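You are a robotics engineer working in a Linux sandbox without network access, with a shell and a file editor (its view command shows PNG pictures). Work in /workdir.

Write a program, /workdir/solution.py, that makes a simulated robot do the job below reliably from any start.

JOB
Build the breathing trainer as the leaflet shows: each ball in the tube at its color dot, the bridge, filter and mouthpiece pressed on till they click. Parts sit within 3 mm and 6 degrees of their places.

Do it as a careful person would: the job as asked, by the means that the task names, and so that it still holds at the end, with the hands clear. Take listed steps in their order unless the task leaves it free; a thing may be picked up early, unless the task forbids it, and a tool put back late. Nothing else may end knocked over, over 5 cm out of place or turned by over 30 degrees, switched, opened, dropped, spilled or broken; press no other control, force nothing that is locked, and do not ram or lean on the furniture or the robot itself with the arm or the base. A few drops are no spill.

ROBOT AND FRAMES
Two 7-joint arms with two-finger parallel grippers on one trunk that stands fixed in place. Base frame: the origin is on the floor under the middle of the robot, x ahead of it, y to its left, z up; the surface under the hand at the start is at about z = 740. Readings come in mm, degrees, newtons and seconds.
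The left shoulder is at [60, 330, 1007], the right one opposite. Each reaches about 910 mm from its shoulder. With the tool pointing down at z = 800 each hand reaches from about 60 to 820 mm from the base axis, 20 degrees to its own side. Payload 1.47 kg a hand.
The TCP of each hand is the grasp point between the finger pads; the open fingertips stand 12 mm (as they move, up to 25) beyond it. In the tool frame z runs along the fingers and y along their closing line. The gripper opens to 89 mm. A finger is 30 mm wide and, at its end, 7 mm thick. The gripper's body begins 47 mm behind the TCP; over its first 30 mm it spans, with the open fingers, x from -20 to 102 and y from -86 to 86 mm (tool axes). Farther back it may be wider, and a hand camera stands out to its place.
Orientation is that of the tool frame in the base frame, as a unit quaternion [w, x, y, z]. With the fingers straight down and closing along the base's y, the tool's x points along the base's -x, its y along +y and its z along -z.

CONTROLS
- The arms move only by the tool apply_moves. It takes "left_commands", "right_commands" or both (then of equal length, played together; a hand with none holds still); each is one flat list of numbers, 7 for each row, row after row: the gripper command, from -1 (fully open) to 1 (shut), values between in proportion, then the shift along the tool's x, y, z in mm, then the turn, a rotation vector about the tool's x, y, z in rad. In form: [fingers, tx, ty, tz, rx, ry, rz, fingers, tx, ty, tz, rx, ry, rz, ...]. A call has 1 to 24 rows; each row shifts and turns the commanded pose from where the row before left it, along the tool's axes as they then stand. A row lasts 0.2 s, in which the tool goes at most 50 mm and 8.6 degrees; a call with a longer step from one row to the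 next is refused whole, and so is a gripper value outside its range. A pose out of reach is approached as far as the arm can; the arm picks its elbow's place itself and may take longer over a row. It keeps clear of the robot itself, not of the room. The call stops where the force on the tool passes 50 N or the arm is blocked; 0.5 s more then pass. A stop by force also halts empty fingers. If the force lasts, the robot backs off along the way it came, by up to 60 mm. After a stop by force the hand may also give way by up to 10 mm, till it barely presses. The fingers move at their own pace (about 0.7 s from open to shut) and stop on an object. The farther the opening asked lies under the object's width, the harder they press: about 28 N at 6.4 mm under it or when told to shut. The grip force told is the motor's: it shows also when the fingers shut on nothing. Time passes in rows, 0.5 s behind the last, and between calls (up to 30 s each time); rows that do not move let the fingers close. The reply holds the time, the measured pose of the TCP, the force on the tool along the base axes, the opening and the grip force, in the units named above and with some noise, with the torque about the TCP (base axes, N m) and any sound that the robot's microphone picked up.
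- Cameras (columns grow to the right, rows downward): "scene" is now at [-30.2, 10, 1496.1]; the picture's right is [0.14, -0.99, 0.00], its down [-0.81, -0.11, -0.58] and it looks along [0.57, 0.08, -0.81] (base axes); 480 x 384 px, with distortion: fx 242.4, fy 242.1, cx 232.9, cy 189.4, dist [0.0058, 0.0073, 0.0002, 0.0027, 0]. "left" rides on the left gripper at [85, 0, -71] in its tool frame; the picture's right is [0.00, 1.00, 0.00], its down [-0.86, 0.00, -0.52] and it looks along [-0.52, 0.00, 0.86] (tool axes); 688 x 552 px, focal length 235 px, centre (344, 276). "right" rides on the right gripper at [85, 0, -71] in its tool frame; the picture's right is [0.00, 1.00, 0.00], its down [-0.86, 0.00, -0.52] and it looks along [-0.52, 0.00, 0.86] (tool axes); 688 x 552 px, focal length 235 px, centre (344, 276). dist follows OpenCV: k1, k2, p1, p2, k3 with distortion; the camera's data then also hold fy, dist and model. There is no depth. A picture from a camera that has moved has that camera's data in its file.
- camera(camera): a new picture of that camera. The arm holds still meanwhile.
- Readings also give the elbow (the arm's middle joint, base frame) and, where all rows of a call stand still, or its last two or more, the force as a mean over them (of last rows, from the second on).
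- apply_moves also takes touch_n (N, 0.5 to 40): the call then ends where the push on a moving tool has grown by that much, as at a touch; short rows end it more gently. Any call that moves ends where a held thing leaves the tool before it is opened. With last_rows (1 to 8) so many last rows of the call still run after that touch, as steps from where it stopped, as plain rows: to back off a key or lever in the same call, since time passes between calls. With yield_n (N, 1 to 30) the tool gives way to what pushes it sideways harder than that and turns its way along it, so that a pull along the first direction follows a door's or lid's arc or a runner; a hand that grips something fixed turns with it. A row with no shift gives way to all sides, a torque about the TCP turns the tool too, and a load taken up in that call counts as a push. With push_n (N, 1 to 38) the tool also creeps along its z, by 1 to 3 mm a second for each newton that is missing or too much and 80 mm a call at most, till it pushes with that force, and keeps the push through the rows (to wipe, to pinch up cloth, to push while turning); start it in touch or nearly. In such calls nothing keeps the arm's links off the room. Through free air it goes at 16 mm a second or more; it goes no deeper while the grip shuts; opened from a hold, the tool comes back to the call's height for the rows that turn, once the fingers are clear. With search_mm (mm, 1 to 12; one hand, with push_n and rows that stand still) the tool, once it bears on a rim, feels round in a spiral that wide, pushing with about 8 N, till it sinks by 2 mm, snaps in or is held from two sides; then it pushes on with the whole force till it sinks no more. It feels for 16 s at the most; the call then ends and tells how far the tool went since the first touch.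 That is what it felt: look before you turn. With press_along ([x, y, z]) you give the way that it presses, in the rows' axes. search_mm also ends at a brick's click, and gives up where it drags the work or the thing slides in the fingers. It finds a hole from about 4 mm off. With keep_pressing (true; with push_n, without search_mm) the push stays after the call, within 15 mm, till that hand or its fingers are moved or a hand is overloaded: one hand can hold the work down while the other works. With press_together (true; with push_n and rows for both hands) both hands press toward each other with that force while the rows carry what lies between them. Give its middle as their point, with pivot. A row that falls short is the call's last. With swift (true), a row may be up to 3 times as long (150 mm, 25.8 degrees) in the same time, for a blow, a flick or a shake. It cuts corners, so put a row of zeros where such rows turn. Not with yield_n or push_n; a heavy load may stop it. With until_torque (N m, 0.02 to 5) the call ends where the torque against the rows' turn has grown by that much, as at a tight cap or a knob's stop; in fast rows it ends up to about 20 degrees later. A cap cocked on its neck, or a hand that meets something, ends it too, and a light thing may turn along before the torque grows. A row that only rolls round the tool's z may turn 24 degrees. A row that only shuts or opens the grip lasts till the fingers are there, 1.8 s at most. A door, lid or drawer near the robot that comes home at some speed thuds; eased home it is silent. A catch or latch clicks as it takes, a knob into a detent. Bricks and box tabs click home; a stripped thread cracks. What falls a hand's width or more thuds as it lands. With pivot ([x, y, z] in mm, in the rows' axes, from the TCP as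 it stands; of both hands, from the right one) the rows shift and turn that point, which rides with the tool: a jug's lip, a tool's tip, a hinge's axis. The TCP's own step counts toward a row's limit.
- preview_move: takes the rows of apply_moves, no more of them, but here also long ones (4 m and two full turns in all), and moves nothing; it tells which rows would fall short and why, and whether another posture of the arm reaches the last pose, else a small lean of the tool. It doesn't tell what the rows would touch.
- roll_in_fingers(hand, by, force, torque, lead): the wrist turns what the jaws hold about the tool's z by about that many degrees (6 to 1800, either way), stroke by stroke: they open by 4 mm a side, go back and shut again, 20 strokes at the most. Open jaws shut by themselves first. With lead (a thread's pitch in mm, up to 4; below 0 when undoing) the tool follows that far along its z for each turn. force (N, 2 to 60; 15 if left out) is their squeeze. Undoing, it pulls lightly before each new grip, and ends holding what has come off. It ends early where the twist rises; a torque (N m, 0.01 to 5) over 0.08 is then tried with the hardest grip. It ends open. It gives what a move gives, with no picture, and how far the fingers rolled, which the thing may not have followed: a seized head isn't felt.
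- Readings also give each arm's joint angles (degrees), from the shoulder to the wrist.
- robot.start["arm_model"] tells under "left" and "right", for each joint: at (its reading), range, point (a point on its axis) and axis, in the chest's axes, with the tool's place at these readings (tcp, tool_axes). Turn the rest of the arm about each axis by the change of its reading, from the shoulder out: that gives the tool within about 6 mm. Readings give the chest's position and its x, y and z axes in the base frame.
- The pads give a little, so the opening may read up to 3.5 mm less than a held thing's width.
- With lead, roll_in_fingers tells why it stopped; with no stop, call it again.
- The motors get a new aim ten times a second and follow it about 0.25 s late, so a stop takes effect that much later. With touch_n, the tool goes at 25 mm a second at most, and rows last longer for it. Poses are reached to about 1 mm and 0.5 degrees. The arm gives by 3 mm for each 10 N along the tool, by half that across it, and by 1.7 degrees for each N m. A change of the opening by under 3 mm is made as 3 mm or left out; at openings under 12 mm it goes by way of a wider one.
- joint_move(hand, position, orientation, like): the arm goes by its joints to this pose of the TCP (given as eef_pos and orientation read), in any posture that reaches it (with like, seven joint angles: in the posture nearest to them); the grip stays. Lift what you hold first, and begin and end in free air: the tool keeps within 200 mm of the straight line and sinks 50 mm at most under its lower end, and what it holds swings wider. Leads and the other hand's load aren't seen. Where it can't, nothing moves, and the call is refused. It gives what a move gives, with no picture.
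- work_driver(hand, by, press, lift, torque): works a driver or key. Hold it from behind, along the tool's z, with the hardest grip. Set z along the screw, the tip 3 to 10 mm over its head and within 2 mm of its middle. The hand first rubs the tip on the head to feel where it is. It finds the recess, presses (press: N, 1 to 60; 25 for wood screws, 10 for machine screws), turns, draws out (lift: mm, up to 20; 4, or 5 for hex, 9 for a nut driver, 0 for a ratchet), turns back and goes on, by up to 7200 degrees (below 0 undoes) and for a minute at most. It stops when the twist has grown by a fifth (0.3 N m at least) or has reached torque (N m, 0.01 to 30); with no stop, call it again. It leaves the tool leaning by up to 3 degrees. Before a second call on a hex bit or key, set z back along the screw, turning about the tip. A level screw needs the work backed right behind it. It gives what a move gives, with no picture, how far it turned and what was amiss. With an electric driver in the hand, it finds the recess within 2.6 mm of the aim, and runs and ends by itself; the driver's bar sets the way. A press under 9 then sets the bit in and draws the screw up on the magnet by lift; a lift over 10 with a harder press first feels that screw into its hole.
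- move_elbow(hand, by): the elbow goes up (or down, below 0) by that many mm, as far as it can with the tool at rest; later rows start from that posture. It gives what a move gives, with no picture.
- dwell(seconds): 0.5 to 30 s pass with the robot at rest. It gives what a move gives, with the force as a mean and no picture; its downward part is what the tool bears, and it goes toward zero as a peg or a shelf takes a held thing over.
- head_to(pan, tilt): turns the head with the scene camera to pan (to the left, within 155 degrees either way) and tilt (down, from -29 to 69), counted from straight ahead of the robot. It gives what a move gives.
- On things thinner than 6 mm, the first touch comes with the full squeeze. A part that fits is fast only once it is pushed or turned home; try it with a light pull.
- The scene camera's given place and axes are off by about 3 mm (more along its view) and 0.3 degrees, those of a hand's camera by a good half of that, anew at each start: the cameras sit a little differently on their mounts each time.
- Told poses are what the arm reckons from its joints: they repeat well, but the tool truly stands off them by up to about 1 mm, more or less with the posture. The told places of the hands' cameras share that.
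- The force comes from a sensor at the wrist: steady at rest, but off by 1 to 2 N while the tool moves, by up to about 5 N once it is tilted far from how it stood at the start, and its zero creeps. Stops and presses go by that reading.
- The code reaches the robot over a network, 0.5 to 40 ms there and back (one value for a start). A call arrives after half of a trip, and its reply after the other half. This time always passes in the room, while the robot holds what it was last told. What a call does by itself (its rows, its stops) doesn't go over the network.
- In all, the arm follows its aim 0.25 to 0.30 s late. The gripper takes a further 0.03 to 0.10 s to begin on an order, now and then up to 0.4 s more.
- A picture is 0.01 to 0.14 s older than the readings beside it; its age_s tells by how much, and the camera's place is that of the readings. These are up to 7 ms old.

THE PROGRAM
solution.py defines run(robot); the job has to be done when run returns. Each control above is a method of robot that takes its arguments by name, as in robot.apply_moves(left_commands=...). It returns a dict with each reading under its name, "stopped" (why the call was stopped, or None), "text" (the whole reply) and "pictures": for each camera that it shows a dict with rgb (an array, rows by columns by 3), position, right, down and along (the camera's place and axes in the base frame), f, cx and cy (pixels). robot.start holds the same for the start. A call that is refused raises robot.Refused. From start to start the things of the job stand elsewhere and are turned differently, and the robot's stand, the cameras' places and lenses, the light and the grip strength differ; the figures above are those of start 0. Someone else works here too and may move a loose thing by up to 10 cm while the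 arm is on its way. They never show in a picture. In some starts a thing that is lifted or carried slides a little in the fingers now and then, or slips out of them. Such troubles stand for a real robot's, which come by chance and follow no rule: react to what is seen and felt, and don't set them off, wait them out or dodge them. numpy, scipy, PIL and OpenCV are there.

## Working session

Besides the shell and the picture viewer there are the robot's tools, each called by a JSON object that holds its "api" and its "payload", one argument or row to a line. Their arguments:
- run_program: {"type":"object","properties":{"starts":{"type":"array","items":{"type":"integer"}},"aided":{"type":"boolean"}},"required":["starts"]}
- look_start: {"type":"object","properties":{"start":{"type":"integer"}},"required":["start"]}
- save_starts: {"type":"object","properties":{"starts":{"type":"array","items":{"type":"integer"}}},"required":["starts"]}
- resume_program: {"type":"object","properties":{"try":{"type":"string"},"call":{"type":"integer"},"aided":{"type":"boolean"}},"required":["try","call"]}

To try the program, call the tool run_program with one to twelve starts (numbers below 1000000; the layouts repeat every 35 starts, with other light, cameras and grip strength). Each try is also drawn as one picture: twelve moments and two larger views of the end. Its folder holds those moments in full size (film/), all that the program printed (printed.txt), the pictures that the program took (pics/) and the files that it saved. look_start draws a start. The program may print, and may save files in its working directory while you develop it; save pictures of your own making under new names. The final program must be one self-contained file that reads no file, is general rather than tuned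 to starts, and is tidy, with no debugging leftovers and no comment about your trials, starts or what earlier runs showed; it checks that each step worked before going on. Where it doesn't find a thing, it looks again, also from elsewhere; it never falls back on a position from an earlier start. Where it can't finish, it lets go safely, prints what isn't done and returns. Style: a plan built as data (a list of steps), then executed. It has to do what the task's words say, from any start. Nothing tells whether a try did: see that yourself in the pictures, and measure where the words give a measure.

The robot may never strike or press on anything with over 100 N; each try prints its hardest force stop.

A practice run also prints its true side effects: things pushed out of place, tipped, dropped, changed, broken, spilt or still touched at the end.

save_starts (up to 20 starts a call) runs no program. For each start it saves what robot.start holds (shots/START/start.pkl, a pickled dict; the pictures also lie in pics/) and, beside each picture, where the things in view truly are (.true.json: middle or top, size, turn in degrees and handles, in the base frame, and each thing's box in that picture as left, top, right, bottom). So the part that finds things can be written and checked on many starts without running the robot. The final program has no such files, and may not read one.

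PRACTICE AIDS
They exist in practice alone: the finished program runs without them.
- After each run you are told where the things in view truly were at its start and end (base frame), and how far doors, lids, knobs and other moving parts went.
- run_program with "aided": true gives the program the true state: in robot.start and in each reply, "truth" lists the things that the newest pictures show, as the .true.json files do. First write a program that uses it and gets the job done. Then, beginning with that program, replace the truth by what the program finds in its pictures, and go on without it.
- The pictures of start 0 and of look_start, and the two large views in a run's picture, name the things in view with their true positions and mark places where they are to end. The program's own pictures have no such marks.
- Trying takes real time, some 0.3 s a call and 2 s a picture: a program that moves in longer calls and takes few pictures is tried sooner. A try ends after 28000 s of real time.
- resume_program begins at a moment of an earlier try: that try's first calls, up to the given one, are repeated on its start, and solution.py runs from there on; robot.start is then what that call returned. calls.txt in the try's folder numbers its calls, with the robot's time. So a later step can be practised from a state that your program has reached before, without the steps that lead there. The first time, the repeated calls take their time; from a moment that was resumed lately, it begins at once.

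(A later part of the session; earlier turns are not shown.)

```bash
cd /workdir && ls && for s in 300 301 302 303 304 305; do echo == $s; ls runs/026_start$s | head -20 | tr '\n' ' '; echo; cat runs/026_start$s/printed.txt | tail -20; done
```

```text
dev
pics
runs
shots
solution.py
start0
== 300
calls.txt dbg.txt film film.png fits.pkl pics printed.txt rec.pkl solution.py 
tube at the red dot: the left arm dropped it on purpose
tube at the yellow dot: the left arm dropped it on purpose
tube at the green dot: the tube is not to be seen
tube at the green dot: the tube is not to be seen
tube at the green dot: the tube is not to be seen
not done: tube at the green dot
red ball in its tube: the right arm dropped it on purpose
yellow ball in its tube: the left arm dropped it on purpose
yellow ball in its tube: the yellow ball is not to be seen
yellow ball in its tube: the yellow ball is not to be seen
not done: yellow ball in its tube
bridge on the tubes: the left arm dropped it on purpose
bridge on the tubes: the bridge is not to be seen
bridge on the tubes: the bridge is not to be seen
not done: bridge on the tubes
filter on the port: the right arm dropped it on purpose
mouthpiece on the filter: the right arm dropped it on purpose
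== 301
calls.txt dbg.txt film film.png fits.pkl pics printed.txt rec.pkl solution.py 
not done: tube at the green dot
red ball in its tube: the right arm dropped it on purpose
yellow ball in its tube: the left arm dropped it on purpose
yellow ball in its tube: no way to take the yellow ball
yellow ball in its tube: no way to take the yellow ball
not done: yellow ball in its tube
green ball in its tube: something is in the way of the right hand
green ball in its tube: the green ball is not to be seen
green ball in its tube: the green ball is not to be seen
not done: green ball in its tube
bridge on the tubes: the right arm dropped it on purpose
bridge on the tubes: no way to take the bridge
filter on the port: the right arm dropped it on purpose
filter on the port: the filter is not to be seen
filter on the port: the filter is not to be seen
not done: filter on the port
mouthpiece on the filter: the right arm dropped it on purpose
mouthpiece on the filter: the filter is not where it was
mouthpiece on the filter: the filter is not where it was
not done: mouthpiece on the filter
== 302
calls.txt dbg.txt film film.png pics printed.txt solution.py 
tube at the red dot: the left arm dropped it on purpose
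tube at the red dot: the tube does not go in
== 303
calls.txt dbg.txt film film.png fits.pkl pics printed.txt rec.pkl solution.py 
tube at the green dot: the tube is not to be seen
tube at the green dot: the right arm dropped it on purpose
not done: tube at the green dot
red ball in its tube: the right arm dropped it on purpose
red ball in its tube: the red ball is not to be seen
red ball in its tube: the red ball is not to be seen
not done: red ball in its tube
yellow ball in its tube: the left arm dropped it on purpose
yellow ball in its tube: the yellow ball is not to be seen
yellow ball in its tube: the yellow ball is not to be seen
not done: yellow ball in its tube
bridge on the tubes: the left arm dropped it on purpose
filter on the port: something is in the way of the right hand
filter on the port: something is in the way of the right hand
filter on the port: the filter is not to be seen
not done: filter on the port
mouthpiece on the filter: the right arm dropped it on purpose
mouthpiece on the filter: the mouthpiece is not to be seen
mouthpiece on the filter: the mouthpiece is not to be seen
not done: mouthpiece on the filter
== 304
calls.txt dbg.txt film film.png pics printed.txt solution.py 
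tube at the red dot: the right arm dropped it on purpose
tube at the yellow dot: the left arm dropped it on purpose
== 305
calls.txt dbg.txt film film.png fits.pkl pics printed.txt rec.pkl solution.py 
tube at the red dot: something is in the way of the left hand
tube at the yellow dot: something is in the way of the left hand
tube at the yellow dot: the tube is not to be seen
tube at the yellow dot: the tube is not to be seen
not done: tube at the yellow dot
tube at the green dot: the left arm stopped in row 24 (left hand): the held thing left the tool; the commanded pose is now the measured one
tube at the green dot: the tube is not to be seen
tube at the green dot: the tube is not to be seen
not done: tube at the green dot
red ball in its tube: the right arm dropped it on purpose
yellow ball in its tube: the left arm dropped it on purpose
yellow ball in its tube: the yellow ball is not to be seen
yellow ball in its tube: the yellow ball is not to be seen
not done: yellow ball in its tube
bridge on the tubes: the right arm dropped it on purpose
filter on the port: the right arm dropped it on purpose
mouthpiece on the filter: something is in the way of the right hand
```

```bash
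cd /workdir && wc -l dev/p[0-9]_*.py dev/rec.py dev/drop.py && cat dev/p1_head.py dev/p6_plan.py dev/drop.py dev/rec.py
```

```text
  105 dev/p1_head.py
  314 dev/p2_vision.py
  266 dev/p3_shapes.py
   86 dev/p4_ground.py
  167 dev/p5_arm.py
   85 dev/p6_plan.py
  658 dev/p7_job.py
   40 dev/rec.py
   37 dev/drop.py
 1758 total
"""Build the breathing trainer: tubes, balls, bridge, filter, mouthpiece.

Lengths are in mm, angles in degrees, forces in newtons, places in the base frame.
"""
import math
from collections import Counter, namedtuple
from contextlib import suppress
from dataclasses import dataclass
from functools import lru_cache, partial
from itertools import permutations, product

import cv2
import numpy as np
from scipy.spatial import cKDTree
from scipy.spatial.transform import Rotation

UP = np.array([0.0, 0.0, 1.0])


class Setback(Exception):
    """A step went wrong in a way that a fresh look and another try may mend."""


# ------------------------------------------------------------------ geometry

def vec(*values):
    return np.array(values, float)


def unit(v):
    return v / np.linalg.norm(v, axis=-1, keepdims=True)


def wrap(angle, period=360.0):
    return (angle + period / 2) % period - period / 2


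def bearing(v):
    return math.degrees(math.atan2(v[1], v[0]))


def turn(yaw, pitch=0.0):
    """The rotation that pitches about y and then yaws about z."""
    return Rotation.from_euler('yz', [pitch, yaw], degrees=True).as_matrix()


def upper_hull(xs, ys):
    """The indices of the points on which a string drawn over them all would rest."""
    kept = []
    for i, (x, y) in enumerate(zip(xs, ys)):
        while len(kept) > 1 and ys[kept[-1]] < np.interp(xs[kept[-1]], (xs[kept[-2]], x), (ys[kept[-2]], y)) + 0.1:
            kept.pop()
        kept.append(i)
    return kept


class Frame(namedtuple('Frame', 'origin axes')):
    """Where a thing is. A part's origin is the middle of its foot, its z leads to its top."""

    def to_world(self, points):
        return np.asarray(points, float) @ self.axes.T + self.origin

    def to_local(self, points):
        return (np.asarray(points, float) - self.origin) @ self.axes

    def times(self, other):
        return Frame(self.to_world(other.origin), self.axes @ other.axes)

    def inverse(self):
        return Frame(-self.origin @ self.axes, self.axes.T)

    @property
    def yaw(self):
        return bearing(self.axes[:, 1]) - 90

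    @property
    def lean(self):
        return math.degrees(math.acos(np.clip(self.axes[2, 2], -1, 1)))


class Pose(namedtuple('Pose', 'point yaw tilt')):
    """A tool pose with a level closing line. The camera looks toward yaw, and a
    positive tilt swings the fingers that way, too, which lowers the camera."""

    @property
    def frame(self):
        return Frame(self.point, turn(self.yaw, 180 - self.tilt))

    def shifted(self, by):
        return self._replace(point=self.point + by)

    def at_height(self, z):
        return self._replace(point=vec(*self.point[:2], z))

    def resembles(self, other):
        return (np.linalg.norm(self.point - other.point) < 12 and abs(wrap(self.yaw - other.yaw, 180)) < 25
                and abs(abs(self.tilt) - abs(other.tilt)) < 8)

    def toward(self, other, share):
        return Pose(*(a + (b - a) * share for a, b in zip(self, other)))


def tilt_for(up):
    """The tool's tilt at which this direction of the tool frame points up."""
    return math.degrees(math.atan2(-up[0], -up[2]))


# ------------------------------------------------------------------ grasps

HOVER = 45      # how far over its grasp the hand looks at a part

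# A hold names a place on a thing, the tool's yaw and tilt, and the place's spot on the pads.
Hold = namedtuple('Hold', 'cost frame width height yaw tilt shift bite')
# held: the thing's frame in the tool's; contact: where the pads touch it, in the tool's frame.
Grasp = namedtuple('Grasp', 'cost pose opening width held contact')


def upright_holds(thing, frame):
    headings = (frame.yaw + 90, frame.yaw - 90) if thing.square else range(0, 360, 15)
    for (rank, grip), yaw in product(enumerate(thing.grips), headings):
        for shift in (0,) if grip.tilt else (0, 4, -4, 8, -8):
            yield Hold(14 * rank + 0.7 * abs(shift), frame, grip.width, grip.height, yaw, grip.tilt, shift, grip.bite)


def lying_holds(thing, frame):
    """The hand slants toward one end, so that a quarter turn of it can stand the thing up."""
    for toward, (width, along), slant, side, depth in product(
            (1, -1), thing.waists, (55, 45, 35, 25, 17, 9, 0), (1, -1), (11, 8.5, 4)):
        end = frame.times(Frame(thing.length * UP, turn(0, 180))) if thing is TUBE and toward < 0 else frame
        sine, cosine = math.sin(math.radians(slant)), math.cos(math.radians(slant))
        shift = max(0, 15 - depth / (2 * sine)) if slant else 0
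        yield Hold(abs(slant - 38) / 10 + (11 - depth) ** 1.5, end, width, along, bearing(-side * toward * frame.axes[:, 2]),
                   side * slant, side * shift, (depth - (15 - shift) * sine) / cosine)


def carrying(held, point, place, yaw, upright=True):
    """The tool pose with this yaw that brings a point of a held thing, upright or level, to a place."""
    axis = held.axes[:, 2]
    pose = Pose(np.zeros(3), yaw, tilt_for(axis if upright else np.cross((0, np.sign(axis[0]), 0), axis)))
    return pose.shifted(place - pose.frame.to_world(held.to_world(point)))


def can_stand(held, width):
    """Whether hand and wrist keep off the floor when they stand the held thing upright."""
    pose = carrying(held, np.zeros(3), np.zeros(3), 0)
    return abs(pose.tilt) < 62 and pose.frame.to_world(hand_points(width))[:, 2].min() > 12


def grasps(arm, thing, frame, terrain):
    """The grasps that keep the hand off all known things, best first."""
    lying, found = thing.lies(frame), []
    for hold in (lying_holds if lying else upright_holds)(thing, frame):
        contact = vec(hold.shift, 0, fingertip_reach(hold.width) - hold.bite)
        point = hold.frame.to_world(hold.height * UP) - turn(hold.yaw, 180 - hold.tilt) @ contact
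        pose = arm.posed(point, hold.yaw, hold.tilt)
        held = pose.frame.inverse().times(hold.frame)
        sight = np.linspace(pose.frame.to_world(CAMERA_MOUNT.origin) + HOVER * UP, frame.to_world(thing.middle), 20)
        cost = (hold.cost + arm.strain(pose) + 6 * (terrain.depths(sight[:-2], 8, True).max() > 0)
                + 30 * (lying and not can_stand(held, hold.width)))
        for gap, toll in ((8, 0), (4, 2.5)):
            points = np.vstack([hand_points(hold.width + 2 * gap), hand_points(hold.width)])
            risk = terrain.risk(arm.bulk(pose, points))
            found.append(Grasp(cost + toll + risk, pose, hold.width + 2 * gap, hold.width, held, contact))
    return sorted((grasp for grasp in found if grasp.cost < 100), key=lambda grasp: grasp.cost)


# ------------------------------------------------------------------ the plan

# seat: where the part's origin belongs, in the base's frame; entry: its height where it first
# meets what takes it; sinks: how far beyond that a light push takes it if it is lined up;
# stances: tool yaws to choose from, each with the offset from the entry at which the hand's camera
# sees both the part and its seat; action: the method of Job that brings it home; host: the step
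# whose part takes it, if the base does not.
Step = namedtuple('Step', 'name thing seat entry sinks stances action host', defaults=(None,))


def make_plan(dot_colours):
    """The leaflet's steps, in its order."""
    slots = list(zip(SLOTS, dot_colours))
    tubes = [Step(f'tube at the {colour} dot', TUBE, (SOCKET_X, y, PLATE_Z), SOCKET_Z, 4.5,
                  [(90, (-70, 0, 14)), (90, (35, 0, 14))], 'set_in') for y, colour in slots]
    balls = [Step(f'{colour} ball in its tube', BALLS[colour], (SOCKET_X, y, PLATE_Z + 11), 132, 0,
                  [(0, (-35, 0, 14))], 'drop_in') for y, colour in slots]
    bridge = Step('bridge on the tubes', BRIDGE, (SOCKET_X, 0, 113.5), COLUMN_Z, 4,
                  [(90, (-80, 70, 14)), (-90, (-80, -70, 14))], 'press_on')
    air_filter = Step('filter on the port', FILTER, (*PORT, 16), PORT_Z, 8,
                      [(yaw, (-5, 0, 45)) for yaw in (0, 15, -15)], 'press_on')
    mouthpiece = Step('mouthpiece on the filter', MOUTHPIECE, (*PORT, 42.5), 55, 3.75,
                      [(90, (-35, 0, 14)), (-90, (-35, 0, 14))], 'press_on', air_filter)
    return [*tubes, *balls, bridge, air_filter, mouthpiece]

# experiment: drop parts on purpose
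_DROP=dict(kinds=KINDS, times=TIMES)
_jinit=Job.__init__
def _ji(s,robot):
    _jinit(s,robot); _DROP['job']=s; _DROP['rng']=np.random.default_rng(int(abs(robot.start['left_eef_pos'][0]*10)+robot.start['pictures']['scene']['rgb'].sum())%100000); _DROP['count']=Counter(); _DROP['left']=None
Job.__init__=_ji
_lu=Job.line_up
def _l(s,step):
    D=_DROP
    if step.thing.name.split()[-1] in D['kinds'] and D['count'][step.name]<D['times']:
        D['count'][step.name]+=1; D['left']=int(D['rng'].integers(2,22))
    try: return _lu(s,step)
    finally: D['left']=None
Job.line_up=_l
_play=Arm.play
def _pl(arm,path,shift,**o):
    D=_DROP
    if D['left'] is None: return _play(arm,path,shift,**o)
    rows=arm.rows(path,shift,arm.ROW_TURN)
    if len(rows)<=D['left']:
        D['left']-=len(rows); return _play(arm,path,shift,**o)
    n=D['left']; D['left']=None; rows=rows[:min(n+3,24)]
    for _,r in rows[n:]: r[0]=1-2*min(arm.width+16,FULL_OPENING)/FULL_OPENING
    arm.call(arm.robot.apply_moves,**arm.commands(rows)); arm.aim,arm.asked=rows[-1][0],rows[-1][0].frame
    arm.opening=min(arm.width+16,FULL_OPENING); arm.set_fingers(arm.opening)
    dbg('DROP',D['job'].load.thing.name,'row',n,rows[min(n,len(rows)-1)][0].point-D['job'].scene.base.origin)
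    arm.set_fingers(0)
    return 'dropped it on purpose'
Arm.play=_pl
def _r(s):
    s.persist('finding the kit', s.prepare); s.persist('standing parts up', s.steady_parts, 3)
    for step in s.scene.plan:
        if not s.persist(step.name, partial(s.carry_out, step), 2+_DROP['times']):
            print('not done:',step.name); dbg('FAILED',step.name); s.scene.done.append(step)
    s.park()
Job.run=_r


# ---- dev only: record calls
import pickle as _pk, traceback as _tb, time as _tm
class _Rec:
    def __init__(s,robot):
        s._r=robot; s.start=robot.start; s.Refused=robot.Refused; s.log=[('start',{},s._strip(robot.start))]
    def _strip(s,r):
        o=dict(r); o['pictures']={k:{a:b for a,b in v.items() if a!='rgb'} for k,v in r.get('pictures',{}).items()}
        return o
    def __getattr__(s,n):
        f=getattr(s._r,n)
        def call(**k):
            try: r=f(**k)
            except s.Refused as e:
                s.log.append((n,k,('refused',str(e)))); raise
            s.log.append((n,k,s._strip(r))); return r
        return call
_LOG=open('dbg.txt','w')
_REC=[None]
def dbg(*a):
    _LOG.write(f'[{len(_REC[0].log)-1 if _REC[0] else 0}] '+' '.join(str(np.round(x,2)) if isinstance(x,(np.ndarray,float,np.floating)) else str(x) for x in a)+'\n'); _LOG.flush()
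np.set_printoptions(suppress=True,linewidth=200)
_FITS=[]
_fit=fit
def fit(shape,views,guess,*a,**k):
    m=_fit(shape,views,guess,*a,**k)
    if True:
        name=[t.name for t in (BOARD,LEAFLET,BASE,TUBE,BRIDGE,FILTER,MOUTHPIECE,*BALLS.values()) if any(r.shape is shape for r in t.rests)]
        _FITS.append((len(_REC[0].log)-1,name[0] if name else '',len(views),tuple(views[-1].camera),tuple(guess),tuple(m.frame),m.score))
    return m
_run=run
def run(robot):
    r=_Rec(robot); _REC[0]=r; t=_tm.time()
    try: _run(r)
    except Exception:
        dbg(_tb.format_exc()); raise
    finally:
        dbg('wall',_tm.time()-t,'cpu',_tm.process_time())
        _pk.dump(r.log,open('rec.pkl','wb')); _pk.dump(_FITS,open('fits.pkl','wb'))
```

```bash
cd /workdir && tail -25 runs/026_start302/dbg.txt; tail -5 runs/026_start302/calls.txt; echo ======; tail -25 runs/026_start304/dbg.txt; tail -5 runs/026_start304/calls.txt
```

```text
[151] in hand tube foot off [ 0.11  0.34 -0.13] turn [ 0.18 -0.02  0.  ] score 0.33 0.33 w 28.1 
[151] base [407.68  69.65 749.  ] 0.06 0.79
[155] thread [0. 0. 0.] short 11.07 off [-0.02 -0.09] F [-0.3  0.   0.4] 
[156] push 7.07 [-0.6  0.2  2.6] 
[157] push 7.17 [-1.9  1.1  6.4] 
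[157] SETBACK the tube does not go in
[159] spot True [470.01 286.28 801.5 ] 180.0 -0.42 8.74
[160] travel left [461.8  286.61 896.87] 180.0 -0.42 [-16.4  -8.   22.3 137.5   3.7  49.5   3.1]
[162] in hand tube foot off [ 0.02 -0.15 -0.05] turn [-0.06  0.04  0.  ] score 0.35 0.35 w 28.1 
[165] down [ 1.11 -0.42  0.01] [ 0.3 -0.2  0.1]
[167] eased [ 0.2  0.1 -0.4]
[172] travel left [ 330.01  181.28 1000.  ] 35.0 0 [  18.4  -33.5    8.3  141.2    5.1   72.3 -121.1]
[176] travel left [ 390.01  331.28 1000.  ] 35.0 0 [   9.3  -28.8   -7.9  138.1   -4.2   70.6 -141.5]
[179] travel left [ 350.  360. 1050.] 60 0 [   2.2  -37.8   -6.1  136.3   -3.5   81.  -122.1]
[183] travel right [ 330.01  -38.72 1000.  ] -35.0 0 [  11.5  -17.9   32.1  127.1   10.    68.6 -106.3]
[187] travel right [ 390.01 -188.72 1000.  ] -35.0 0 [   3.9  -23.8   16.7  133.5    7.    69.5 -128.2]
[189] base [410.71  73.15 749.  ] 2.26 0.75
[189]   found red ball [ 240.32 -109.6   751.  ] 0.0 0.82
[189]   found yellow ball [259.26 301.11 760.  ] 0.0 0.88
[189]   found green ball [286.99 -54.64 760.  ] 0.0 0.8
[189]   found bridge [276.24 150.88 759.5 ] 0.0 0.77
[189]   found filter [401.43 -93.46 768.5 ] 0.0 0.63
[189]   found tube [419.23 290.44 801.5 ] 0.0 0.28
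[189]   found mouthpiece [470.79 -70.86 791.5 ] 0.0 0.47
[189]   found tube [468.54 286.05 801.5 ] 0.0 0.35
185 300.6 s camera
186 300.6 s preview_move
187 302.4 s apply_moves
188 303.4 s dwell
189 303.5 s camera
======
[266] travel right [ 350. -360. 1050.] -60 0 [  -2.6  -37.1   -2.3  135.9   -1.6   81.  -124.2]
[270] travel left [ 549.3    91.51 1000.  ] 50.0 0 [  10.4   13.8   17.8   95.    -4.7   71.9 -100.8]
[274] travel left [ 529.3   301.51 1000.  ] 70.0 0 [  -3.1   -0.8    6.6  112.7    0.2   68.1 -106.8]
[276] base [457.4  -30.22 749.  ] 0.11 0.78
[276]   found red ball [ 376.4  -290.03  760.  ] 0.0 0.84
[276]   found yellow ball [321.01 169.79 760.  ] 0.0 0.87
[276]   found green ball [ 367.43 -145.86  760.  ] 0.0 0.81
[276]   found bridge [354.46  -9.95 759.5 ] 0.0 0.69
[276]   found filter [ 454.77 -170.4   768.5 ] 0.0 0.65
[276]   found mouthpiece [ 418.41 -214.71  791.5 ] 0.0 0.5
[276]   found tube [476.41 144.94 801.5 ] 0.0 0.32
[276] survey [('red ball', [376.0, -290.0, 760.0], 0), ('yellow ball', [321.0, 170.0, 760.0], 0), ('green ball', [367.0, -146.0, 760.0], 0), ('bridge', [354.0, -10.0, 760.0], 0), ('filter', [455.0, -170.0, 768.0], 0), ('mouthpiece', [418.0, -215.0, 792.0], 0), ('tube', [476.0, 145.0, 802.0], 0)]
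[279] travel left [ 319.08  269.03 1000.  ] 80.0 0 [ -0.2 -43.7  10.2 147.1   7.3  76.5 -94.4]
[283] travel left [ 329.08    9.03 1000.  ] 30.0 0 [  17.9  -12.9   29.8  123.2    6.8   68.  -105.7]
[286] travel left [ 350.  360. 1050.] 60 0 [  -1.7  -37.    -3.2  135.7   -1.9   81.4 -123.9]
[290] travel right [ 319.08 -330.97 1000.  ] -80.0 0 [  -6.8  -44.9    5.3  148.5    3.4   76.3 -103.7]
[294] travel right [ 329.08  -70.97 1000.  ] -30.0 0 [  14.4  -22.1   25.7  130.8   10.2   69.6 -115.4]
[296] base [457.6  -30.22 749.  ] 0.1 0.77
[296]   found red ball [ 376.73 -289.75  760.  ] 0.0 0.83
[296]   found yellow ball [321.2  169.63 760.  ] 0.0 0.87
[296]   found green ball [ 367.41 -145.59  760.  ] 0.0 0.8
[296]   found bridge [354.83  -9.45 759.5 ] 0.0 0.68
[296]   found filter [ 454.81 -170.24  768.5 ] 0.0 0.64
[296]   found mouthpiece [ 418.47 -214.47  791.5 ] 0.0 0.5
[296]   found tube [476.47 144.94 801.5 ] 0.0 0.36
292 457.5 s camera
293 457.6 s preview_move
294 459.7 s apply_moves
295 460.7 s dwell
296 460.7 s camera
```

```bash
cd /workdir && cat dev/p7_job.py | head -340
```

```text
# ------------------------------------------------------------------ knowing the table

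class Scene:
    """What is known of the things on the table."""

    def __init__(self, base, board, leaflet):
        self.base, self.board, self.leaflet = base, board, leaflet
        self.ground = Ground(board, leaflet)
        self.plan, self.done = make_plan(BALL_COLOURS), []
        self.loose, self.views = [], []      # (thing, frame) of the parts about; the views that showed them

    @classmethod
    def glimpse(cls, views):
        """The scene as far as the head's camera makes it out; None if the kit does not show."""
        for base in search(BASE, BASE.rests[0], views, lattice((520, 0), (330, 420), 7, BOARD_Z), 3):
            board = search(BOARD, BOARD.rests[0], views, lattice(base.frame.origin, (130, 130), 10, TABLE_Z), 1)[0]
            dbg('overview', base.frame.origin, base.score, board.frame.origin, board.score)
            if BOARD.shown_by(board) and base.score > 0.22:
                spots = lattice(board.frame.origin + (250, 0, 0), (170, 300), 12, TABLE_Z)
                leaflet = search(LEAFLET, LEAFLET.rests[0], views, spots, 1)[0]
                dbg('leaflet', leaflet.frame.origin, leaflet.frame.yaw, leaflet.score)
                return cls(base.frame, board.frame, leaflet.frame if LEAFLET.shown_by(leaflet) else None)
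        return None

    def study(self, views):
        """Find everything anew in views from above."""
        self.views = views
        self.board = refit(BOARD, views, self.board, 0.4).frame
        self.ground = Ground(self.board, self.leaflet)
        for view in views:
            self.ground.learn(view)
        self.find_base(views)
        self.find_parts()
        dbg('survey', [(t.name, np.round(f.to_world(t.middle)).tolist(), round(f.lean)) for t, f in self.loose])

    def find_base(self, views):
        match = refit(BASE, views, self.base)
        if match.score < 0.55:
            for other in search(BASE, BASE.rests[0], views, lattice(self.base.origin, (130, 130), 6, BOARD_Z)):
                match = other if other.score > match.score + 0.05 else match
        dbg('base', match.frame.origin, match.frame.yaw, match.score)
        if not BASE.shown_by(match):
            raise Setback('the base is not to be seen')
        self.base = match.frame

    def find_seat(self, step, view):
        """Measure where the step's part has to go."""
        if step.host:
            seat = self.seat(step.host)
            match = refit(step.host.thing, [view], seat)
            dbg('host', match.frame.origin - seat.origin, match.score)
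            if not step.host.thing.shown_by(match):
                raise Setback(f'the {step.host.thing.name} is not where it was')
            self.base = Frame(self.base.origin + match.frame.origin - seat.origin, self.base.axes)
            return
        view.hide(self.base.to_world(rod(14, SOCKET_Z, COLUMN_Z, COLUMN)))
        for body in self.fitted_bodies(step for step in self.done if step.thing is BRIDGE):
            view.hide(body)
        self.find_base([view])

    def find_parts(self):
        """The loose parts: where they were before if they still show there, else wherever they do."""
        before, self.loose = self.loose, []
        for thing, frame in before:
            match = refit(thing, self.views, frame)
            if match.score > 1.25 * thing.rest_at(frame).sure:
                self.accept(thing, match)
        for thing, count in sorted(self.missing().items(), key=lambda item: item[0] is TUBE):
            matches = [match for rest in thing.rests for match in search(
                thing, rest, self.views, self.ground.spots(3 if len(rest.yaws) > 4 else 2), 5 if thing is TUBE else 2)]
            for match in sorted(matches, key=lambda match: -match.score / thing.rest_at(match.frame).sure):
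                self.accept(thing, match)

    def accept(self, thing, match):
        """Note a part, unless it shows too poorly or another thing takes up its place."""
        if self.missing()[thing] and thing.shown_by(match):
            others = cKDTree(np.vstack([body[::20] for body in self.bodies()]))
            if (others.query(match.frame.to_world(thing.body[::20]))[0] < 5).mean() < 0.3:
                dbg('  found', thing.name, match.frame.to_world(thing.middle), match.frame.lean, match.score)
                self.loose.append((thing, match.frame))

    def missing(self):
        needed = Counter(step.thing for step in self.plan if step not in self.done)
        return needed - Counter(thing for thing, _ in self.loose)

    def forget(self, frame):
        self.loose = [part for part in self.loose if part[1] is not frame]

    def dot_colours(self):
        dots = self.base.to_world([(DOT_X, y, PLATE_Z) for y in SLOTS])
        fits = {colour: sum(view.sample(view.cue(colour), view.project(dots))
                            * view.sample(view.clear, view.project(dots)) for view in self.views)
                for colour in BALL_COLOURS}
        return max(permutations(BALL_COLOURS), key=lambda order: sum(fits[c][i] for i, c in enumerate(order)))

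    def seat(self, step):
        return self.base.times(Frame(vec(*step.seat), np.eye(3)))

    def seated(self, step, view):
        """The frame of the step's part if the view shows it in its place, else None."""
        thing, seat = step.thing, self.seat(step)
        if step.action == 'drop_in':
            chroma = np.median(view.sample(view.cue('chroma'), view.project(seat.to_world(sphere(5)))), axis=0)
            dbg('seated', step.name, bearing(chroma), np.linalg.norm(chroma))
            shown = abs(wrap(bearing(chroma) - COLOURS[thing.colour].hue)) < 65 and np.linalg.norm(chroma) > 0.15
            return seat if shown else None
        match = fit(thing.shape, [view], seat, (1, 1, 0, 0, 0, 8 * thing.square), pivot=thing.middle)
        dbg('seated', step.name, match.frame.origin - seat.origin, wrap(match.frame.yaw - seat.yaw), match.score)
        if match.score < 0.75 * thing.rests[0].sure or np.linalg.norm(match.frame.origin - seat.origin) > 6:
            return None
        if thing is MOUTHPIECE:
            match = fit(thing.shape.drawing(), [view], match.frame, (1, 1, 1, 1, 1, 6), pivot=thing.middle, trust=0.001)
            dbg('   edges', match.frame.origin - seat.origin, wrap(match.frame.yaw - seat.yaw), match.score)
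        return match.frame

    def fitted_bodies(self, steps):
        return [self.seat(step).to_world(step.thing.body) for step in steps]

    def bodies(self):
        return [self.base.to_world(BASE.body), *self.fitted_bodies(self.done),
                *(frame.to_world(thing.body) for thing, frame in self.loose)]

    def terrain(self, taken, spared=None):
        """The heights of things, but for the one that is being taken."""
        unseen = self.missing() - Counter([taken])
        return Terrain(self.ground, self.bodies(), max([0] + [thing.length for thing in unseen]), spared)


# ------------------------------------------------------------------ doing it

Load = namedtuple('Load', 'thing held contact width')


class Job:
    # Rounds of places to look from: ahead of the board's middle, out to the hand's side, yaw.
    LOOKOUTS = (((-60, 110, 35), (0, 260, 35)),
                ((110, 120, 50), (90, 330, 70)),
                ((-120, 300, 80), (-110, 40, 30)))
    LOOKOUT_Z = 1000
    STIFFNESS = (6.0, 6.0, 2.0)     # of an arm that points down, in N/mm
    HARDEST_PRESS = 44
    TWISTING_GRIP = Grip(27, 72, 12)    # on the mouthpiece, the long way: the fingers then pass the bridge

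    def __init__(self, robot):
        self.robot = robot
        self.arms = [Arm(robot, 'left'), Arm(robot, 'right')]
        self.scene = self.load = None
        self.tried = []         # the poses of all grasps so far
        self.unsure = False     # whether the table has to be looked over before going on

    # ---- looking

    def overview(self):
        """Get the arms out of the way and find the kit with the head's camera."""
        for arm in self.arms:
            arm.go_home()
        for pan in (None, 0, 25, -25):
            if pan is not None:
                self.robot.head_to(pan=pan, tilt=55)
            picture = self.robot.camera(camera='scene')['pictures']['scene']
            scene = Scene.glimpse([View(picture, picture['position'])])
            if scene:
                return scene
        raise Setback('the kit is not to be seen')

    def look_round(self, lookouts):
        views = []
        for arm in sorted(self.arms, key=lambda arm: arm is not self.arm):
            self.use(arm)
            arm.set_fingers(FULL_OPENING)
            snapshots = []
            for ahead, aside, yaw in lookouts:
                point = vec(*self.scene.board.origin[:2] + (ahead, arm.side * aside), self.LOOKOUT_Z)
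                pose = arm.posed(point, arm.side * yaw)
                if arm.reaches(pose):
                    self.travel(pose)
                    snapshots.append(arm.snapshot())
            if snapshots and arm.lens is None:
                arm.gauge_camera(snapshots)
                dbg('lens', arm.name, arm.lens - CAMERA_MOUNT.origin)
            views += [arm.view(snapshot) for snapshot in snapshots]
        return views

    def survey(self):
        """Look over the table, from more and more places, until all the parts show."""
        views = []
        for lookouts in self.LOOKOUTS:
            views += self.look_round(lookouts)
            self.scene.study(views)
            if not self.scene.missing():
                break
        self.unsure = False

    def look(self):
        view = self.arm.look()
        if not self.load:
            self.scene.ground.learn(view, self.scene.bodies())
        return view

    def views_of_base(self):
        """One view after the other: from just over where the hand is, then from the front."""
        arm, base = self.arm, self.scene.base
        arm.move(self.route(arm, arm.aim, FULL_OPENING)[-1].shifted(15 * UP))
        arm.set_fingers(FULL_OPENING)
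        yield self.look()
        for yaw in (0, 40, -40):
            self.travel(arm.posed(base.to_world((-30, 0, 235)), base.yaw + yaw * arm.side))
            yield self.look()

    # ---- getting about

    def terrain(self):
        return self.scene.terrain(self.load and self.load.thing)

    def moving_points(self, opening):
        """Hand and load in the tool's frame."""
        points = hand_points(opening)
        return np.vstack([points, self.load.held.to_world(self.load.thing.body[::9])]) if self.load else points

    def arch(self, arm, poses, opening):
        """Heights for the poses of a way, such that it arches over the known things.
        A load stays low otherwise; an empty hand also clears any part that may have been moved."""
        points, terrain = self.moving_points(opening), self.terrain()
        level, heights = BOARD_Z + (45 if self.load else 135), []
        for pose in poses:
            placed = arm.bulk(pose.at_height(0), points)
            out = min(np.linalg.norm((pose.point - end.point)[:2]) for end in (poses[0], poses[-1]))
            cruise = min(level - placed[:, 2].min(), pose.point[2] + 3 * out)
            heights.append(max(terrain.depths(placed, 14).max() + 18, pose.point[2], arm.ceiling(pose, cruise)))
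        return np.array(heights)

    def route(self, arm, goal, opening):
        """A way to the goal, or to as near above it as is clear all round: straight,
        or bent toward the shoulder if the arm would have to stretch too far."""
        start, ways = arm.aim, []
        length = np.linalg.norm((goal.point - start.point)[:2])
        inward = unit((arm.shoulder - (start.point + goal.point) / 2) * (1, 1, 0))
        for bend in (0, 60, 120, 180):
            half = 1 + int((length + 2 * bend) / 28 + math.hypot(goal.yaw - start.yaw, goal.tilt - start.tilt) / 14)
            shares = np.linspace(0, 1, 2 * half + 1)
            poses = [start.toward(goal, share).shifted(inward * bend * (1 - abs(2 * share - 1))) for share in shares]
            heights = self.arch(arm, poses, opening)
            corners = upper_hull(shares, heights)
            heights = np.interp(shares, shares[corners], heights[corners])
            poses = [pose.at_height(z) for pose, z in zip(poses, heights)]
            stretches = [arm.stretch(pose) for pose in poses]
            ways.append([poses[i] for i in sorted({*corners, half if bend else 0})])
            if max(stretches) < max(625, stretches[0] + 5, stretches[-1] + 5):
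                return ways[-1]
        return ways[0]

    def travel(self, goal):
        self.arm.move(*self.route(self.arm, goal, self.arm.width), shift=20 if self.load else 40)
        dbg('travel', self.arm.name, self.arm.aim.point, goal.yaw, goal.tilt, self.arm.reading('joint angles'))

    def descend(self, goal, slack=0):
        """Go straight down to the goal, or to just over whatever is met within the slack of it."""
        arm = self.arm
        above = goal.at_height(arm.aim.point[2])
        if np.linalg.norm(above.point - arm.aim.point) + abs(above.yaw - arm.aim.yaw) > 1:
            arm.move(above)
        if arm.feel(goal, 5):
            if arm.tool.origin[2] > goal.point[2] + slack or not slack:
                raise Setback(f'something is in the way of the {arm.name} hand')
            arm.move(arm.aim.shifted(2 * UP))

    def park(self):
        if self.arm.aim is not self.arm.home:
            self.travel(self.arm.home)
            self.arm.go_home()

    def use(self, arm):
        if arm is not self.arm:
            self.park()
            self.arm = arm

    # ---- taking hold and letting go

    def choose_grasp(self, thing, frame, onward, arms):
        """The best grasp that one of these arms can reach, which is then in use; onward: where the part goes next."""
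        scene = self.scene
        scene.forget(frame)
        terrain = scene.terrain(thing, frame.to_world(thing.body))
        scene.loose.append((thing, frame))
        nearest = min(arms, key=lambda arm: arm.side * (scene.base.origin[1] - frame.origin[1]))
        options = [(grasp.cost + 8 * (arm is not nearest) + abs(grasp.pose.yaw - arm.aim.yaw) / 90
                    + 50 * (arm.stretch(Pose(onward, 0, 0)) > 635)
                    + 20 * sum(grasp.pose.resembles(pose) for pose in self.tried), arm, grasp)
                   for arm in arms for grasp in grasps(arm, thing, frame, terrain)]
        refused = set()
        for cost, arm, grasp in sorted(options, key=lambda option: option[0]):
            key = arm, round(grasp.pose.yaw), grasp.pose.tilt
            if key not in refused and len(refused) < 24:
                self.use(arm)
                if arm.reaches(*self.route(arm, grasp.pose.shifted(HOVER * UP), grasp.opening), grasp.pose):
                    dbg('grasp', thing.name, arm.name, 'cost', cost, grasp.pose.point, grasp.pose.yaw, grasp.pose.tilt, grasp.opening, grasp.contact, 'refused', len(refused))
                    return grasp
                refused.add(key)
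        raise Setback(f'no way to take the {thing.name}')

    def look_closely(self, grasp, lying):
        """A view from over the grasp; before it one from the side, which tells the height of a lying part."""
        hover, views = grasp.pose.shifted(HOVER * UP), []
        across = hover.frame.axes[:, 1]
        self.arm.set_fingers(grasp.opening)
        for aside in (45, 0) if lying else (0,):
            self.travel(hover.shifted(across * math.copysign(aside, across @ (self.arm.shoulder - hover.point))))
            views.append(self.look())
        return views

    def shut_on(self, grasp):
        """Shut the fingers, and open them again unless they hold what they should; tell whether they do."""
        self.arm.set_fingers(0)
        dbg('closed', self.arm.width, self.arm.tool.origin - grasp.pose.point, self.arm.reading('force'))
        holds = -3 < self.arm.width - grasp.width < 1.4
        if not holds:
            self.arm.set_fingers(grasp.opening)
        return holds

    def pick(self, thing, frame, onward):
        """Look at a part from close by, then take it."""
        grasp = self.choose_grasp(thing, frame, onward, self.arms)
        arm = self.arm
        for _ in range(3):
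            views = self.look_closely(grasp, thing.lies(frame))
            match = locate(thing, views, frame)
            shift = np.linalg.norm(match.frame.to_world(thing.middle) - frame.to_world(thing.middle))
            dbg('hover', thing.name, match.frame.to_world(thing.middle), match.frame.yaw, match.frame.lean, 'shift', shift, 'score', match.score)
            if not thing.shown_by(match):
                raise Setback(f'the {thing.name} is not where it was')
            self.scene.forget(frame)
            frame = match.frame
            grasp = self.choose_grasp(thing, frame, onward, [arm])
            if shift < 8 and abs(grasp.pose.yaw - arm.aim.yaw) < 20:
                break
        arm.set_fingers(grasp.opening)
        self.travel(grasp.pose.at_height(arm.aim.point[2]))
```

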